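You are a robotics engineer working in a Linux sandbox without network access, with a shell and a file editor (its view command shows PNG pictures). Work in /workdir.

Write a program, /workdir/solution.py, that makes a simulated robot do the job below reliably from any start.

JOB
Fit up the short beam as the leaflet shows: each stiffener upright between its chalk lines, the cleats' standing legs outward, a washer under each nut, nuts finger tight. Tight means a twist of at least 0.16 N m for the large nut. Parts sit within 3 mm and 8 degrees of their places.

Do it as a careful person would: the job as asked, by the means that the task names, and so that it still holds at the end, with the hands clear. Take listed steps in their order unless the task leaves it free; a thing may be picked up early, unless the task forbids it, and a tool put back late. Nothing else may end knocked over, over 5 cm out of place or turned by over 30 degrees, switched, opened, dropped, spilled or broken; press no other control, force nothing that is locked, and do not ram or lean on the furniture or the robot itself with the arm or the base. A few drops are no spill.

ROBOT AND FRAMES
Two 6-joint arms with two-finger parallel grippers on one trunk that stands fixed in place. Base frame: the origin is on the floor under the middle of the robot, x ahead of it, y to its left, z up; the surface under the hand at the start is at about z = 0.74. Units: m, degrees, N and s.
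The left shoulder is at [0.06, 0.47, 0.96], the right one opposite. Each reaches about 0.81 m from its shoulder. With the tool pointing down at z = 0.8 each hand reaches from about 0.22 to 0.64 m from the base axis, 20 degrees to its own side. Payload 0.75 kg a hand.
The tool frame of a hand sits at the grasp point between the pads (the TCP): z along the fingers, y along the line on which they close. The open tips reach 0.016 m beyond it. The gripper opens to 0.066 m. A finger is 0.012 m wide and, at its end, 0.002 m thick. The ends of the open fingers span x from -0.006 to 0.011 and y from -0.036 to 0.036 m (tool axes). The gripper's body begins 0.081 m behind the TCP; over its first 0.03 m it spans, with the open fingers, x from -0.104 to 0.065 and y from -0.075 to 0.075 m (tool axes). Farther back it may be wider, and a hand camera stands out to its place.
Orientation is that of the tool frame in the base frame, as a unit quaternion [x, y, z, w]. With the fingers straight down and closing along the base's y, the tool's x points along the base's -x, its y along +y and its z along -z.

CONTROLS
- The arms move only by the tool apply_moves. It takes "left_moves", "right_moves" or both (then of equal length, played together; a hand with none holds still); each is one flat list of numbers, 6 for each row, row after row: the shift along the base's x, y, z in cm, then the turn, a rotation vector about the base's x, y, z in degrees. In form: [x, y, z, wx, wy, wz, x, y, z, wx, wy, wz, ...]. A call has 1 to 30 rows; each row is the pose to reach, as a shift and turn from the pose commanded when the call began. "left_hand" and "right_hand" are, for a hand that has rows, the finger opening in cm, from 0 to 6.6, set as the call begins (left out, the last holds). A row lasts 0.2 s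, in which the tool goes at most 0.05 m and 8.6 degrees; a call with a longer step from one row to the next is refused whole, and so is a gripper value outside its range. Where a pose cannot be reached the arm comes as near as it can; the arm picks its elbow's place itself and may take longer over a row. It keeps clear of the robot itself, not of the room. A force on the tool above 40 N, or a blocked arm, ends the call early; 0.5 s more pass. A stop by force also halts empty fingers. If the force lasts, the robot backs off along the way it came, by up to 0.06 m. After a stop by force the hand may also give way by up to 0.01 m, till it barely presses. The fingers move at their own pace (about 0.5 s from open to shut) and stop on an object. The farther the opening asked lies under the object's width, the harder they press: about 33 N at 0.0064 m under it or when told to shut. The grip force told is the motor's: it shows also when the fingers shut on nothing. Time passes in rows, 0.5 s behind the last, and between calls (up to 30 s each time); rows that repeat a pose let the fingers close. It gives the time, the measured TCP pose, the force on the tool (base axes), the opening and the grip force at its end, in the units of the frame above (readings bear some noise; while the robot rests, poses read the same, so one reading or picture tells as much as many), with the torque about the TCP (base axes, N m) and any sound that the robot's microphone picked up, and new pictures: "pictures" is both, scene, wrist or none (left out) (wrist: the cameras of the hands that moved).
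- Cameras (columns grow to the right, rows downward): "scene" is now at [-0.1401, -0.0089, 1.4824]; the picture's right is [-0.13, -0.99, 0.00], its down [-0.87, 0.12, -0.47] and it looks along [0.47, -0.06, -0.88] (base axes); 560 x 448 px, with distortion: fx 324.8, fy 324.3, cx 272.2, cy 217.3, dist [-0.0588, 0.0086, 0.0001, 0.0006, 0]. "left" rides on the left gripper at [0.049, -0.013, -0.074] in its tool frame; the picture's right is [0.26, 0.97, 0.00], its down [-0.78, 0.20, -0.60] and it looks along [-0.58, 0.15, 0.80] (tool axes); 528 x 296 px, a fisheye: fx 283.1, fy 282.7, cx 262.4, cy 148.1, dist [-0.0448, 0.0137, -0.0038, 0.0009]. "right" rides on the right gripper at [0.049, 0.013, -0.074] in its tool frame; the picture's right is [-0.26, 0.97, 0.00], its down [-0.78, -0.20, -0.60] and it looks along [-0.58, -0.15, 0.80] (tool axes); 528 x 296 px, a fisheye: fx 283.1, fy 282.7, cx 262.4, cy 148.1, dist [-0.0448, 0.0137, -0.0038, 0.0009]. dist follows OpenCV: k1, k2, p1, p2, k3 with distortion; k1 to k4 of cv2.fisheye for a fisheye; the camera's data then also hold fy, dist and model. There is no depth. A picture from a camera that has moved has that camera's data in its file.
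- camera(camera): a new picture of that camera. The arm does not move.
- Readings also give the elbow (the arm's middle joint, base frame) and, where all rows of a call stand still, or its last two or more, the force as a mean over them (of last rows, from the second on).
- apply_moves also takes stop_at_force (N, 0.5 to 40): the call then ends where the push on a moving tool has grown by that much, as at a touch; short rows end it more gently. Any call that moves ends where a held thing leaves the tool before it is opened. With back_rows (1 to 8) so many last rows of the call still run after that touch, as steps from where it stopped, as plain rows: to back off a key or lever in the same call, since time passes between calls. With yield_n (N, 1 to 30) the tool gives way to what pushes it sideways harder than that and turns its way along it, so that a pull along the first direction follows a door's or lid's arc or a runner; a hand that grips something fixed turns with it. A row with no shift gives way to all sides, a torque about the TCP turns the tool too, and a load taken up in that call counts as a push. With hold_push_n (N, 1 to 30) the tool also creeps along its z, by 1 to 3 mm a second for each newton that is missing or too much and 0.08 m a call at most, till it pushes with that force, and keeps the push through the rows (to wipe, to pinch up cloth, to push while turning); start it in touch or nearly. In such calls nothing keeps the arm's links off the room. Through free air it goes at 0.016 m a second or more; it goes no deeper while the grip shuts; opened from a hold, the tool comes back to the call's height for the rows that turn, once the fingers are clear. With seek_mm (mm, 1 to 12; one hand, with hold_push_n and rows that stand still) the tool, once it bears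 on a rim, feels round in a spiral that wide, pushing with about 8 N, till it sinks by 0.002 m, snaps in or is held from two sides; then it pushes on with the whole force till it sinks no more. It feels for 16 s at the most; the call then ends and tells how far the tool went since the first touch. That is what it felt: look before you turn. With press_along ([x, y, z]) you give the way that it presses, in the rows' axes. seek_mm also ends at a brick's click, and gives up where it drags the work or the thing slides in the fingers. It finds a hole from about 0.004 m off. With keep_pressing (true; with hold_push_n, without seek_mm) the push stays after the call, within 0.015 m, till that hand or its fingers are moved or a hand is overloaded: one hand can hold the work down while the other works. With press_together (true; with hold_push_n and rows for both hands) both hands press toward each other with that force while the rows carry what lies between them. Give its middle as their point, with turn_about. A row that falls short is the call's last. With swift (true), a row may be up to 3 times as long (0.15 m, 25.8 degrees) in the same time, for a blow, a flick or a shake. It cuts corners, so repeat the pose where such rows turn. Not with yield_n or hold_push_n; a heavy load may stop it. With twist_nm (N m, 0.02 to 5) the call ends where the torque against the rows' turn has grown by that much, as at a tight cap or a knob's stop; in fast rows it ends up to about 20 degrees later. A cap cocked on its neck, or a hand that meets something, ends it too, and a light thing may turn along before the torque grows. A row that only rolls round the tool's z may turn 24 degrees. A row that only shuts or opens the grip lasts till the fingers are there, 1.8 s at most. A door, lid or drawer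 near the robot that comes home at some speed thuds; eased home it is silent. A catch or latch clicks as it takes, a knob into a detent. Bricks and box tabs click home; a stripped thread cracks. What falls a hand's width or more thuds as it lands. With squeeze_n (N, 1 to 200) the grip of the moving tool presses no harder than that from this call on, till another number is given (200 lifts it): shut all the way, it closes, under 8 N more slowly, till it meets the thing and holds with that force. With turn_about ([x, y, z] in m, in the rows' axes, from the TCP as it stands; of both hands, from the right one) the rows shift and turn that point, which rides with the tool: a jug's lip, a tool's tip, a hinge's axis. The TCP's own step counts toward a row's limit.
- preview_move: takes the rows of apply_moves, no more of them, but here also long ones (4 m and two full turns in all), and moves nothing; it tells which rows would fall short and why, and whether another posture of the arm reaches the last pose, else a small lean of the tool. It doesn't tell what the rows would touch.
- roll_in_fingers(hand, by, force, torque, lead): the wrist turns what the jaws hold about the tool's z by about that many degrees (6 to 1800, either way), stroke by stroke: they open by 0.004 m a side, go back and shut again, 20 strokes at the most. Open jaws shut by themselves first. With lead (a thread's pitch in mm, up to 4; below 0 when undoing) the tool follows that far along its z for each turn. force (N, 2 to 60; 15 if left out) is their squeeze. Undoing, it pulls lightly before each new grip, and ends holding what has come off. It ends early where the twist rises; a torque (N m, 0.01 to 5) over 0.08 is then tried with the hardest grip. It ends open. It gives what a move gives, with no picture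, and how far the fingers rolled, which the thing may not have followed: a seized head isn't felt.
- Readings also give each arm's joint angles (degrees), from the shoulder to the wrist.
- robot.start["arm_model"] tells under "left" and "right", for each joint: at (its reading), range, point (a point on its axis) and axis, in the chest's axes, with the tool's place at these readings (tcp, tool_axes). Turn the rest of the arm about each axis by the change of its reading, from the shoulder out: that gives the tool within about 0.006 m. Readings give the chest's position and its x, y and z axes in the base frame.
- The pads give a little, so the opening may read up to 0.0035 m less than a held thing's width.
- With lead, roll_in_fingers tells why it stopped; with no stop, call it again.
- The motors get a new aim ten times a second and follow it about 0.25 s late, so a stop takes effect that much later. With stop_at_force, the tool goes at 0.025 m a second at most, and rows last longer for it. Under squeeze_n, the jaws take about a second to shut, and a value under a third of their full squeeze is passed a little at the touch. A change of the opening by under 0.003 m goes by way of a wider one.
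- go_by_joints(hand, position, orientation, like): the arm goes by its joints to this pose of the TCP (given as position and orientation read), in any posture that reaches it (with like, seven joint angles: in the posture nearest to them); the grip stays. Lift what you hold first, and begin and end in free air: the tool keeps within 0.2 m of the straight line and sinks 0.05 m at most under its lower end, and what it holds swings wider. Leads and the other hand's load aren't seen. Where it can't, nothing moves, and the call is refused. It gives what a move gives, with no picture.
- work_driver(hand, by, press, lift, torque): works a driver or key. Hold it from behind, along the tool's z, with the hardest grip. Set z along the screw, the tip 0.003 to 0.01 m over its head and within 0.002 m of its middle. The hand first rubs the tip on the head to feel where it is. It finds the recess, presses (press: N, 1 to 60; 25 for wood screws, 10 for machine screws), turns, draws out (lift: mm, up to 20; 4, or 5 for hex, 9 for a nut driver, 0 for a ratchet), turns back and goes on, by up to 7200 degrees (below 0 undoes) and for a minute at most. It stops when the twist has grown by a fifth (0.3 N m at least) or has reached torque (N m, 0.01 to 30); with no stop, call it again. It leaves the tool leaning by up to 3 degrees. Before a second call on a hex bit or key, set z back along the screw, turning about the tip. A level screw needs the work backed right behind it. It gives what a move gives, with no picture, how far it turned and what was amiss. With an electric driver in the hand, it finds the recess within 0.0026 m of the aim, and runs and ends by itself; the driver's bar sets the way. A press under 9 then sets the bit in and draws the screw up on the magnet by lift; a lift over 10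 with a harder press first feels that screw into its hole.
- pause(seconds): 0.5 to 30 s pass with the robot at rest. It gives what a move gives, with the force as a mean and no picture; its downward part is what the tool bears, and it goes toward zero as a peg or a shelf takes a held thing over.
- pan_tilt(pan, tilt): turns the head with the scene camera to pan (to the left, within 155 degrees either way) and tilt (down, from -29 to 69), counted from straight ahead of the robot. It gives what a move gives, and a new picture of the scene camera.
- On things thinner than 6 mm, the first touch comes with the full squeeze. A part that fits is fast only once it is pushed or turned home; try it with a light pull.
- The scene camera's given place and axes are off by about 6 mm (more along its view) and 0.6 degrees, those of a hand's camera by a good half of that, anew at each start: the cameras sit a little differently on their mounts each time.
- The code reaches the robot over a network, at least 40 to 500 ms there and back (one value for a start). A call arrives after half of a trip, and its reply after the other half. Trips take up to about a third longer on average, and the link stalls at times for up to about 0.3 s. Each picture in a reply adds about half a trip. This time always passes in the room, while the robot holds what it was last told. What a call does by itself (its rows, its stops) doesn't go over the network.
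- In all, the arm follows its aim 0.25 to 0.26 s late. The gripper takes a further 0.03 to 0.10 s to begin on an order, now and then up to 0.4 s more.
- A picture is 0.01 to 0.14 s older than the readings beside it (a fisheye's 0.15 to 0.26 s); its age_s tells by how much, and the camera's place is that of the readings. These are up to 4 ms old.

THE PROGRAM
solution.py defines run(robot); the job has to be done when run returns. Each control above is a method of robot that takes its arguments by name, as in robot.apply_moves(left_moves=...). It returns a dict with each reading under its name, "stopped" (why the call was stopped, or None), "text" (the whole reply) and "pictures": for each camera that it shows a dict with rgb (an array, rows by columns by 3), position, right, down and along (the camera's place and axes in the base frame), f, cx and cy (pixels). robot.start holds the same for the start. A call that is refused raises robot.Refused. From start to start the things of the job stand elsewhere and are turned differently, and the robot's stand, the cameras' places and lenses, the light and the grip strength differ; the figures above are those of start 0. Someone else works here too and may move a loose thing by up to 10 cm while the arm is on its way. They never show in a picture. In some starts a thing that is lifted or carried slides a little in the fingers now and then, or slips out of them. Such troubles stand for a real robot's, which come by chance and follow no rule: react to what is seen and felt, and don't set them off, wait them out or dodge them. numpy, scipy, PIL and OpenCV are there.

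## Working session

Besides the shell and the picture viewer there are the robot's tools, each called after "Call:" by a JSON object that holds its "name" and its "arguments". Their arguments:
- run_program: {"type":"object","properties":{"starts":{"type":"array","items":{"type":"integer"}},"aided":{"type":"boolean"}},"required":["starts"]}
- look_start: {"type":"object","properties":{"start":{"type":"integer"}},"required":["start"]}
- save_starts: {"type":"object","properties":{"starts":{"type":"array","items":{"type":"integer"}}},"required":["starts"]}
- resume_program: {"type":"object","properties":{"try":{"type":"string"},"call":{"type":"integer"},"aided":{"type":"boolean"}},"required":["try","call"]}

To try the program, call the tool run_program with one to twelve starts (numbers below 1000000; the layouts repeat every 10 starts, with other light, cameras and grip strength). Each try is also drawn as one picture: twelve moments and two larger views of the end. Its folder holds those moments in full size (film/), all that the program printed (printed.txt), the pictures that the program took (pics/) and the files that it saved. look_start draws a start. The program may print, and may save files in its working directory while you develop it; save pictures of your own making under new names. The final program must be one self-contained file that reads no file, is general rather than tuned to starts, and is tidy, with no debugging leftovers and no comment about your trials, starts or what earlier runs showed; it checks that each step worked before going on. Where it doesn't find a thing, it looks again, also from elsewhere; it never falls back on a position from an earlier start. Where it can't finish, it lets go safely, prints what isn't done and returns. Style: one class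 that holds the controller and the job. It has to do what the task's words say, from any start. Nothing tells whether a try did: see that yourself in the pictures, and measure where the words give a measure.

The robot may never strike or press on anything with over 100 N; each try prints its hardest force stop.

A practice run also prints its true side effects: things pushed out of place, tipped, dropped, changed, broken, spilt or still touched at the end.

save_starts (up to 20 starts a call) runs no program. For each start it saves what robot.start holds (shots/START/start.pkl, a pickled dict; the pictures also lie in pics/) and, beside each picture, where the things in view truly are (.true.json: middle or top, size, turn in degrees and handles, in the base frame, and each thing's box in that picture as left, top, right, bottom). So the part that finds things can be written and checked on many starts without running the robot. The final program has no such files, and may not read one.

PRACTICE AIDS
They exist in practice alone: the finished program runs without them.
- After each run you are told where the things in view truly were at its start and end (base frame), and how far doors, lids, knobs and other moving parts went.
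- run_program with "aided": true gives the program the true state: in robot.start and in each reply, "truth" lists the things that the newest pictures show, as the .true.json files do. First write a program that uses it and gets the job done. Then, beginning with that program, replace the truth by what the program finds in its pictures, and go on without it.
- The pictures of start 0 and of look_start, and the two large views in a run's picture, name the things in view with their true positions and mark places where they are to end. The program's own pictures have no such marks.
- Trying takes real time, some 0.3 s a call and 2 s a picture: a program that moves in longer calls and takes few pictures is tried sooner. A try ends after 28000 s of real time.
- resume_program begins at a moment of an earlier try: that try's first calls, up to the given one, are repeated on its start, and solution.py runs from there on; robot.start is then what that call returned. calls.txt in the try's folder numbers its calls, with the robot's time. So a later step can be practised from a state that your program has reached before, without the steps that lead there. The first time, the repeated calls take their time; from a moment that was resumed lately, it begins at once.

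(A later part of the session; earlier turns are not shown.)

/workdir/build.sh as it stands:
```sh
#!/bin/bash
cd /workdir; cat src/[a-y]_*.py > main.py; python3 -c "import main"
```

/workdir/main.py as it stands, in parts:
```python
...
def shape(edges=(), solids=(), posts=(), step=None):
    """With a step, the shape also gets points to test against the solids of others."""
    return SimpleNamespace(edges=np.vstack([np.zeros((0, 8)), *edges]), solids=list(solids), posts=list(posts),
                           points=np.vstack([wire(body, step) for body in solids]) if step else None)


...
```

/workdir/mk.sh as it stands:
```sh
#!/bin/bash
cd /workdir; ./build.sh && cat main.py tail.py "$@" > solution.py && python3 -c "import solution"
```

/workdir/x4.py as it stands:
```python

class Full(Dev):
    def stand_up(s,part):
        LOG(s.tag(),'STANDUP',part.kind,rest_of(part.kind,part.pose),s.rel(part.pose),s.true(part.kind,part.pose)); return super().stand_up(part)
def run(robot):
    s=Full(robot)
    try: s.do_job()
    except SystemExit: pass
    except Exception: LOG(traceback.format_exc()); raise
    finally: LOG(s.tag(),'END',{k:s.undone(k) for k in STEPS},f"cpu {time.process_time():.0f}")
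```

```bash
cd /workdir && ./build.sh && awk 'length>120' main.py | wc -l && python -m pyflakes main.py 2>&1 | head; cp main.py solution.py && cp main.py clean_v1.py && python -c "import solution" && head -30 solution.py && grep -c "^class " solution.py
```

```text
0
python3.13: No module named pyflakes
"""Fits up the short beam: stiffeners, cleats, washers and nuts, in the leaflet's order."""

from functools import lru_cache
from itertools import product
from types import SimpleNamespace

import cv2
import numpy as np
from scipy.optimize import linear_sum_assignment
from scipy.spatial import ConvexHull
from scipy.spatial.transform import Rotation

SIDE = {"left": 1, "right": -1}
UP = np.array([0.0, 0.0, 1.0])
DEG = np.pi / 180


# ---------------------------------------------------------------- poses (4 x 4 matrices)

def rot_x(a):
    c, s = np.cos(a), np.sin(a)
    return np.array([[1, 0, 0], [0, c, -s], [0, s, c]])


def rot_y(a):
    c, s = np.cos(a), np.sin(a)
    return np.array([[c, 0, s], [0, 1, 0], [-s, 0, c]])


def rot_z(a):
1
```

Call:
{"name": "run_program", "arguments": {"starts": [1000,1001,1002,1003,1004,1005,1006,1007,1008,1009], "aided": false}}

```text
start 1000: the program ran to its end; ended at 1197 s after 596 calls; force stops 1, the hardest at 40 N; side effects: none; picture: runs/036_start1000/film.png
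truly, at the start (base frame, m): stiffener plate middle [0.3, 0.295, 0.762], turned -90.0 degrees; end cleat middle [0.418, 0.22, 0.765], turned -128.0 degrees; stiffener plate middle [0.3, -0.395, 0.762], turned -90.0 degrees; end cleat middle [0.492, -0.298, 0.765], turned 25.0 degrees; thick washer middle [0.27, 0.136, 0.758], turned -90.0 degrees; thick washer middle [0.27, 0.082, 0.758], turned -90.0 degrees; thick washer middle [0.27, 0.028, 0.758], turned -90.0 degrees; thick washer middle [0.27, -0.026, 0.758], turned -90.0 degrees; large nut middle [0.35, -0.04, 0.746], turned -119.0 degrees; large nut middle [0.26, -0.122, 0.746], turned -15.0 degrees; large nut middle [0.374, -0.26, 0.746], turned 1.0 degrees; large nut middle [0.236, -0.258, 0.746], turned 17.0 degrees; beam leaflet middle [0.674, 0.011, 0.873], turned -76.0 degrees
truly, at the end (base frame, m): stiffener plate middle [0.445, -0.005, 0.814], turned 0.0 degrees; end cleat middle [0.446, 0.113, 0.82], turned 90.0 degrees; stiffener plate middle [0.445, -0.095, 0.814], turned 180.0 degrees; end cleat middle [0.445, -0.212, 0.82], turned -90.0 degrees; thick washer middle [0.418, 0.1, 0.803], turned -62.0 degrees; thick washer middle [0.473, 0.099, 0.803], turned -18.0 degrees; thick washer middle [0.417, -0.201, 0.803], turned -165.0 degrees; large nut middle [0.473, 0.1, 0.812], turned -8.0 degrees; large nut middle [0.417, 0.1, 0.812], turned 172.0 degrees; large nut middle [0.473, -0.2, 0.812], turned 142.0 degrees; large nut middle [0.417, -0.2, 0.812], turned -151.0 degrees
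The beam is fitted up.

start 1001: the program ran to its end; ended at 1180 s after 548 calls; force stops 0; side effects: none; picture: runs/036_start1001/film.png
truly, at the start (base frame, m): stiffener plate middle [0.35, 0.345, 0.762], turned -90.0 degrees; end cleat middle [0.452, 0.301, 0.765], turned 29.0 degrees; stiffener plate middle [0.35, -0.345, 0.762], turned -90.0 degrees; end cleat middle [0.535, -0.289, 0.765], turned 69.0 degrees; thick washer middle [0.32, 0.186, 0.758], turned -90.0 degrees; thick washer middle [0.32, 0.132, 0.758], turned -90.0 degrees; thick washer middle [0.32, 0.078, 0.758], turned -90.0 degrees; thick washer middle [0.32, 0.024, 0.758], turned -90.0 degrees; large nut middle [0.364, -0.045, 0.746], turned 138.0 degrees; large nut middle [0.437, -0.223, 0.746], turned 18.0 degrees; large nut middle [0.379, -0.2, 0.746], turned 13.0 degrees; large nut middle [0.433, -0.307, 0.746], turned 30.0 degrees
truly, at the end (base frame, m): stiffener plate middle [0.495, 0.045, 0.814], turned 0.0 degrees; end cleat middle [0.495, 0.162, 0.82], turned 90.0 degrees; stiffener plate middle [0.495, -0.044, 0.814], turned -180.0 degrees; end cleat middle [0.496, -0.162, 0.82], turned -90.0 degrees; thick washer middle [0.523, 0.15, 0.803], turned -69.0 degrees; thick washer middle [0.467, 0.149, 0.803], turned -22.0 degrees; large nut middle [0.523, 0.15, 0.812], turned -153.0 degrees; large nut middle [0.523, -0.15, 0.812], turned 27.0 degrees; large nut middle [0.467, 0.15, 0.812], turned -110.0 degrees; large nut middle [0.467, -0.15, 0.812], turned -153.0 degrees
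The beam is fitted up.

start 1002: the program ran to its end; ended at 1227 s after 527 calls; force stops 0; side effects: none; picture: runs/036_start1002/film.png
truly, at the start (base frame, m): stiffener plate middle [0.35, 0.345, 0.762], turned -90.0 degrees; end cleat middle [0.498, 0.371, 0.765], turned -33.0 degrees; stiffener plate middle [0.35, -0.345, 0.762], turned -90.0 degrees; end cleat middle [0.535, -0.323, 0.765], turned 140.0 degrees; thick washer middle [0.32, 0.186, 0.758], turned -90.0 degrees; thick washer middle [0.32, 0.132, 0.758], turned -90.0 degrees; thick washer middle [0.32, 0.078, 0.758], turned -90.0 degrees; thick washer middle [0.32, 0.024, 0.758], turned -90.0 degrees; large nut middle [0.368, -0.045, 0.746], turned 85.0 degrees; large nut middle [0.292, -0.077, 0.746], turned 35.0 degrees; large nut middle [0.388, -0.178, 0.746], turned 31.0 degrees; large nut middle [0.315, -0.186, 0.746], turned 89.0 degrees; beam leaflet middle [0.752, -0.063, 0.873], turned -98.0 degrees
truly, at the end (base frame, m): stiffener plate middle [0.494, 0.046, 0.814], turned 0.0 degrees; end cleat middle [0.495, 0.163, 0.82], turned 90.0 degrees; stiffener plate middle [0.496, -0.045, 0.814], turned -180.0 degrees; end cleat middle [0.496, -0.163, 0.82], turned -90.0 degrees; thick washer middle [0.523, 0.15, 0.803], turned -61.0 degrees; thick washer middle [0.467, 0.15, 0.803], turned -36.0 degrees; large nut middle [0.523, 0.15, 0.812], turned 162.0 degrees; large nut middle [0.467, 0.15, 0.812], turned -176.0 degrees; large nut middle [0.523, -0.15, 0.812], turned -162.0 degrees; large nut middle [0.467, -0.15, 0.812], turned -146.0 degrees
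Trouble: the hand did not get to the nut
The beam is fitted up.

start 1003: the program ran to its end; ended at 1108 s after 509 calls; force stops 0; side effects: none; picture: runs/036_start1003/film.png
truly, at the start (base frame, m): stiffener plate middle [0.3, 0.295, 0.762], turned -90.0 degrees; end cleat middle [0.449, 0.306, 0.765], turned -14.0 degrees; stiffener plate middle [0.3, -0.395, 0.762], turned -90.0 degrees; end cleat middle [0.408, -0.35, 0.765], turned -76.0 degrees; thick washer middle [0.27, 0.136, 0.758], turned -90.0 degrees; thick washer middle [0.27, 0.082, 0.758], turned -90.0 degrees; thick washer middle [0.27, 0.028, 0.758], turned -90.0 degrees; thick washer middle [0.27, -0.026, 0.758], turned -90.0 degrees; large nut middle [0.308, -0.089, 0.746], turned -19.0 degrees; large nut middle [0.267, -0.15, 0.746], turned -5.0 degrees; large nut middle [0.352, -0.259, 0.746], turned 3.0 degrees; large nut middle [0.266, -0.24, 0.746], turned 26.0 degrees
truly, at the end (base frame, m): stiffener plate middle [0.445, -0.004, 0.814], turned 0.0 degrees; end cleat middle [0.445, 0.112, 0.82], turned 90.0 degrees; stiffener plate middle [0.445, -0.095, 0.814], turned 180.0 degrees; end cleat middle [0.444, -0.213, 0.82], turned -90.0 degrees; thick washer middle [0.416, 0.1, 0.803], turned -61.0 degrees; large nut middle [0.473, 0.1, 0.812], turned 88.0 degrees; large nut middle [0.417, 0.1, 0.812], turned -87.0 degrees; large nut middle [0.473, -0.2, 0.812], turned 86.0 degrees; large nut middle [0.417, -0.2, 0.812], turned -154.0 degrees
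The beam is fitted up.

start 1004: the program ran to its end; ended at 1481 s after 702 calls; force stops 0; side effects: none; picture: runs/036_start1004/film.png
truly, at the start (base frame, m): stiffener plate middle [0.4, 0.345, 0.762], turned -90.0 degrees; end cleat middle [0.637, 0.306, 0.765], turned -43.0 degrees; stiffener plate middle [0.4, -0.345, 0.762], turned -90.0 degrees; end cleat middle [0.605, -0.297, 0.765], turned 125.0 degrees; thick washer middle [0.37, 0.186, 0.758], turned -90.0 degrees; thick washer middle [0.37, 0.132, 0.758], turned -90.0 degrees; thick washer middle [0.37, 0.078, 0.758], turned -90.0 degrees; thick washer middle [0.37, 0.024, 0.758], turned -90.0 degrees; large nut middle [0.447, 0.019, 0.746], turned -14.0 degrees; large nut middle [0.359, -0.055, 0.746], turned 44.0 degrees; large nut middle [0.437, -0.167, 0.746], turned 52.0 degrees; large nut middle [0.47, -0.298, 0.746], turned 29.0 degrees
truly, at the end (base frame, m): stiffener plate middle [0.544, 0.045, 0.814], turned 1.0 degrees; end cleat middle [0.544, 0.162, 0.82], turned 90.0 degrees; stiffener plate middle [0.545, -0.044, 0.814], turned -180.0 degrees; end cleat middle [0.545, -0.163, 0.82], turned -90.0 degrees; thick washer middle [0.573, 0.15, 0.803], turned 161.0 degrees; thick washer middle [0.517, 0.15, 0.803], turned -68.0 degrees; large nut middle [0.573, 0.15, 0.812], turned 57.0 degrees; large nut middle [0.517, 0.15, 0.812], turned 148.0 degrees; large nut middle [0.517, -0.15, 0.812], turned 160.0 degrees; large nut middle [0.573, -0.15, 0.812], turned 108.0 degrees
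The beam is fitted up.

start 1005: the program ran to its end; ended at 1118 s after 494 calls; force stops 0; side effects: none; picture: runs/036_start1005/film.png
truly, at the start (base frame, m): stiffener plate middle [0.3, 0.295, 0.762], turned -90.0 degrees; end cleat middle [0.568, 0.253, 0.765], turned -166.0 degrees; stiffener plate middle [0.3, -0.395, 0.762], turned -90.0 degrees; end cleat middle [0.415, -0.321, 0.765], turned 19.0 degrees; thick washer middle [0.27, 0.136, 0.758], turned -90.0 degrees; thick washer middle [0.27, 0.082, 0.758], turned -90.0 degrees; thick washer middle [0.27, 0.028, 0.758], turned -90.0 degrees; thick washer middle [0.27, -0.026, 0.758], turned -90.0 degrees; large nut middle [0.324, -0.02, 0.746], turned 15.0 degrees; large nut middle [0.345, -0.222, 0.746], turned 42.0 degrees; large nut middle [0.219, -0.161, 0.746], turned 24.0 degrees; large nut middle [0.224, -0.222, 0.746], turned 33.0 degrees; beam leaflet middle [0.663, -0.114, 0.873], turned -92.0 degrees
truly, at the end (base frame, m): stiffener plate middle [0.445, -0.006, 0.814], turned 0.0 degrees; end cleat middle [0.445, 0.112, 0.82], turned 90.0 degrees; stiffener plate middle [0.445, -0.095, 0.814], turned -180.0 degrees; end cleat middle [0.446, -0.212, 0.82], turned -90.0 degrees; thick washer middle [0.418, 0.099, 0.803], turned -21.0 degrees; thick washer middle [0.416, -0.2, 0.803], turned -160.0 degrees; large nut middle [0.473, 0.1, 0.812], turned 126.0 degrees; large nut middle [0.473, -0.2, 0.812], turned -158.0 degrees; large nut middle [0.417, 0.1, 0.812], turned -89.0 degrees; large nut middle [0.417, -0.2, 0.812], turned 27.0 degrees
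The beam is fitted up.

start 1006: the program ran to its end; ended at 2495 s after 1125 calls; force stops 0; side effects: none; picture: runs/036_start1006/film.png
truly, at the start (base frame, m): stiffener plate middle [0.45, 0.245, 0.762], turned -90.0 degrees; end cleat middle [0.667, 0.215, 0.765], turned -101.0 degrees; stiffener plate middle [0.45, -0.445, 0.762], turned -90.0 degrees; end cleat middle [0.601, -0.422, 0.765], turned -73.0 degrees; thick washer middle [0.42, 0.086, 0.758], turned -90.0 degrees; thick washer middle [0.42, 0.032, 0.758], turned -90.0 degrees; thick washer middle [0.42, -0.022, 0.758], turned -90.0 degrees; thick washer middle [0.42, -0.076, 0.758], turned -90.0 degrees; large nut middle [0.381, -0.146, 0.746], turned -72.0 degrees; large nut middle [0.37, -0.203, 0.746], turned 27.0 degrees; large nut middle [0.436, -0.243, 0.746], turned 1.0 degrees; large nut middle [0.504, -0.333, 0.746], turned 15.0 degrees
truly, at the end (base frame, m): stiffener plate middle [0.595, -0.056, 0.814], turned 180.0 degrees; end cleat middle [0.596, 0.063, 0.82], turned 90.0 degrees; stiffener plate middle [0.594, -0.145, 0.814], turned -180.0 degrees; end cleat middle [0.595, -0.263, 0.82], turned -90.0 degrees; thick washer middle [0.624, 0.049, 0.803], turned 25.0 degrees; thick washer middle [0.568, 0.051, 0.803], turned -69.0 degrees; large nut middle [0.623, 0.05, 0.812], turned -76.0 degrees; large nut middle [0.567, 0.05, 0.812], turned -45.0 degrees; large nut middle [0.567, -0.25, 0.812], turned 133.0 degrees; large nut middle [0.623, -0.25, 0.812], turned 36.0 degrees
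Trouble: the fingers missed a nut
Trouble: the fingers missed a nut
The beam is fitted up.

start 1007: the program ran to its end; ended at 2651 s after 1121 calls; force stops 0; side effects: none; picture: runs/036_start1007/film.png
truly, at the start (base frame, m): stiffener plate middle [0.45, 0.295, 0.762], turned -90.0 degrees; end cleat middle [0.706, 0.299, 0.765], turned 25.0 degrees; stiffener plate middle [0.45, -0.395, 0.762], turned -90.0 degrees; end cleat middle [0.699, -0.393, 0.765], turned 112.0 degrees; thick washer middle [0.42, 0.136, 0.758], turned -90.0 degrees; thick washer middle [0.42, 0.082, 0.758], turned -90.0 degrees; thick washer middle [0.42, 0.028, 0.758], turned -90.0 degrees; thick washer middle [0.42, -0.026, 0.758], turned -90.0 degrees; large nut middle [0.474, -0.004, 0.746], turned 156.0 degrees; large nut middle [0.377, -0.107, 0.746], turned 18.0 degrees; large nut middle [0.503, -0.078, 0.747], turned 44.0 degrees; large nut middle [0.539, -0.298, 0.746], turned 44.0 degrees
truly, at the end (base frame, m): stiffener plate middle [0.595, -0.004, 0.814], turned 180.0 degrees; end cleat middle [0.594, 0.112, 0.82], turned 90.0 degrees; stiffener plate middle [0.595, -0.094, 0.814], turned -180.0 degrees; end cleat middle [0.595, -0.211, 0.82], turned -90.0 degrees; thick washer middle [0.566, 0.101, 0.803], turned -62.0 degrees; thick washer middle [0.624, 0.1, 0.803], turned -72.0 degrees; large nut middle [0.567, 0.1, 0.812], turned 148.0 degrees; large nut middle [0.567, -0.2, 0.812], turned 137.0 degrees; large nut middle [0.623, 0.1, 0.812], turned 75.0 degrees; large nut middle [0.623, -0.2, 0.812], turned 30.0 degrees
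The beam is fitted up.

start 1008: the program ran to its end; ended at 2051 s after 890 calls; force stops 1, the hardest at 40 N; side effects: none; picture: runs/036_start1008/film.png
truly, at the start (base frame, m): stiffener plate middle [0.45, 0.345, 0.762], turned -90.0 degrees; end cleat middle [0.62, 0.324, 0.765], turned -178.0 degrees; stiffener plate middle [0.45, -0.345, 0.762], turned -90.0 degrees; end cleat middle [0.602, -0.367, 0.765], turned -100.0 degrees; thick washer middle [0.42, 0.186, 0.758], turned -90.0 degrees; thick washer middle [0.42, 0.132, 0.758], turned -90.0 degrees; thick washer middle [0.42, 0.078, 0.758], turned -90.0 degrees; thick washer middle [0.42, 0.024, 0.758], turned -90.0 degrees; large nut middle [0.461, -0.12, 0.746], turned 8.0 degrees; large nut middle [0.498, -0.01, 0.746], turned 49.0 degrees; large nut middle [0.469, -0.2, 0.746], turned 37.0 degrees; large nut middle [0.499, -0.276, 0.746], turned 164.0 degrees
truly, at the end (base frame, m): stiffener plate middle [0.595, 0.044, 0.814], turned 0.0 degrees; end cleat middle [0.594, 0.164, 0.82], turned 90.0 degrees; stiffener plate middle [0.595, -0.045, 0.814], turned -180.0 degrees; end cleat middle [0.595, -0.163, 0.82], turned -90.0 degrees; thick washer middle [0.567, 0.151, 0.803], turned 52.0 degrees; thick washer middle [0.624, 0.151, 0.803], turned 155.0 degrees; large nut middle [0.567, 0.15, 0.812], turned 57.0 degrees; large nut middle [0.623, 0.15, 0.812], turned 76.0 degrees; large nut middle [0.567, -0.15, 0.812], turned 124.0 degrees; large nut middle [0.623, -0.15, 0.812], turned 77.0 degrees
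Trouble: the left arm's move ended early: stopped in row 20 (left hand): the held thing left the tool; the commanded pose is now the measured one
Trouble: the washer has slid too far in the fingers
The beam is fitted up.

start 1009: the program ran to its end; ended at 1194 s after 565 calls; force stops 0; side effects: none; picture: runs/036_start1009/film.png
truly, at the start (base frame, m): stiffener plate middle [0.35, 0.395, 0.762], turned -90.0 degrees; end cleat middle [0.627, 0.36, 0.765], turned 97.0 degrees; stiffener plate middle [0.35, -0.295, 0.762], turned -90.0 degrees; end cleat middle [0.459, -0.188, 0.765], turned 5.0 degrees; thick washer middle [0.32, 0.236, 0.758], turned -90.0 degrees; thick washer middle [0.32, 0.182, 0.758], turned -90.0 degrees; thick washer middle [0.32, 0.128, 0.758], turned -90.0 degrees; thick washer middle [0.32, 0.074, 0.758], turned -90.0 degrees; large nut middle [0.344, 0.014, 0.746], turned 169.0 degrees; large nut middle [0.381, 0.081, 0.746], turned 11.0 degrees; large nut middle [0.374, -0.167, 0.746], turned 6.0 degrees; large nut middle [0.27, -0.122, 0.746], turned 82.0 degrees; beam leaflet middle [0.74, 0.06, 0.873], turned -77.0 degrees
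truly, at the end (base frame, m): stiffener plate middle [0.495, 0.094, 0.814], turned 0.0 degrees; end cleat middle [0.494, 0.213, 0.82], turned 90.0 degrees; stiffener plate middle [0.495, 0.006, 0.814], turned -180.0 degrees; end cleat middle [0.495, -0.113, 0.82], turned -90.0 degrees; thick washer middle [0.467, 0.2, 0.803], turned -68.0 degrees; thick washer middle [0.523, 0.201, 0.803], turned -67.0 degrees; large nut middle [0.467, 0.2, 0.812], turned -44.0 degrees; large nut middle [0.523, 0.2, 0.812], turned 140.0 degrees; large nut middle [0.523, -0.1, 0.812], turned 146.0 degrees; large nut middle [0.467, -0.1, 0.812], turned -149.0 degrees
The beam is fitted up.
```

```bash
cd /workdir && ls runs/036_start1000 runs/036_start1000/film && ls runs/036_start1000/pics | wc -l && head -3 runs/036_start1000/calls.txt | cut -c1-300 && grep -n -i "40 N\|limit" runs/036_start1000/calls.txt runs/036_start1008/calls.txt | cut -c1-300
```

```text
runs/036_start1000:
calls.txt
film
film.png
pics
printed.txt
solution.py

runs/036_start1000/film:
00_0s.png
01_30s.png
02_85s.png
03_128s.png
04_187s.png
05_294s.png
06_407s.png
07_628s.png
08_734s.png
09_860s.png
10_1069s.png
11_1197s.png
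246
1 1.9 s go_by_joints
2 3.6 s go_by_joints
3 4.8 s pan_tilt
```

View /workdir/runs/036_start1003/film.png

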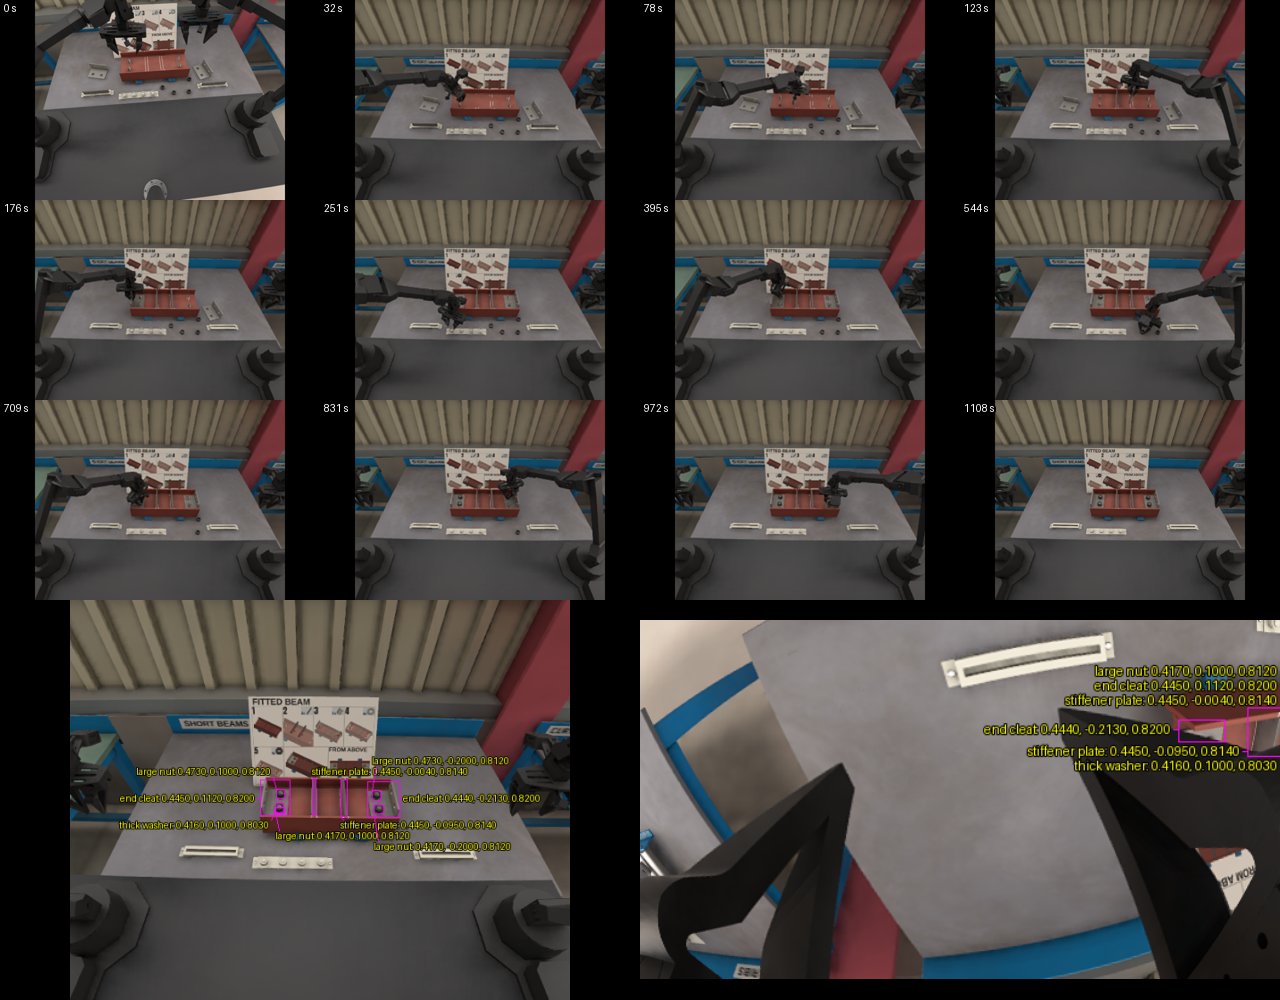

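```bash
cd /workdir && python - <<'E'
import cv2,glob,numpy as np
ims=[]
for s in range(1000,1010):
    im=cv2.imread(sorted(glob.glob(f'runs/036_start{s}/film/*.png'))[-1]); h,w=im.shape[:2]
    c=cv2.resize(im[int(.2*h):int(.7*h),int(.17*w):int(.83*w)],(480,290),interpolation=cv2.INTER_CUBIC); cv2.putText(c,str(s),(5,20),0,0.7,(0,255,255),2); ims.append(c)
ims+=[ims[0]*0]*2
cv2.imwrite('v/a.png',np.vstack([np.hstack(ims[i:i+3]) for i in range(0,12,3)]))
E
```

```text
(no output)
```

View /workdir/v/a.png

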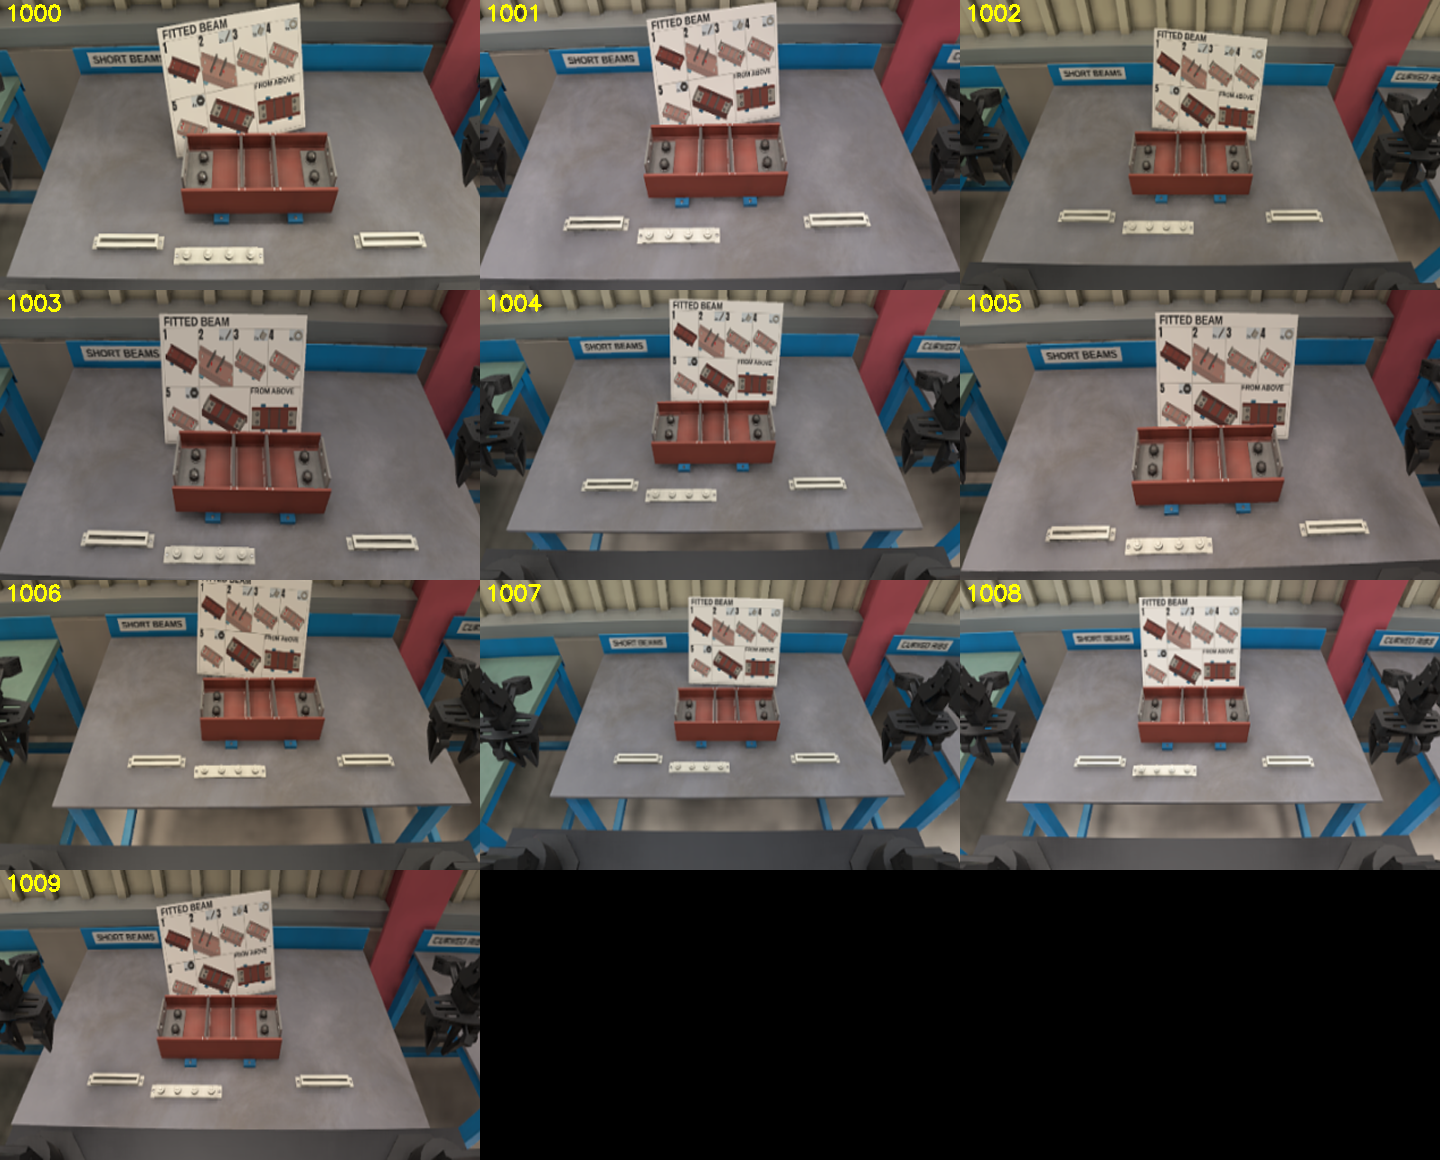

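```bash
cd /workdir && cp -r src src_v1 && ./mk.sh x4.py
```

```text
(no output)
```

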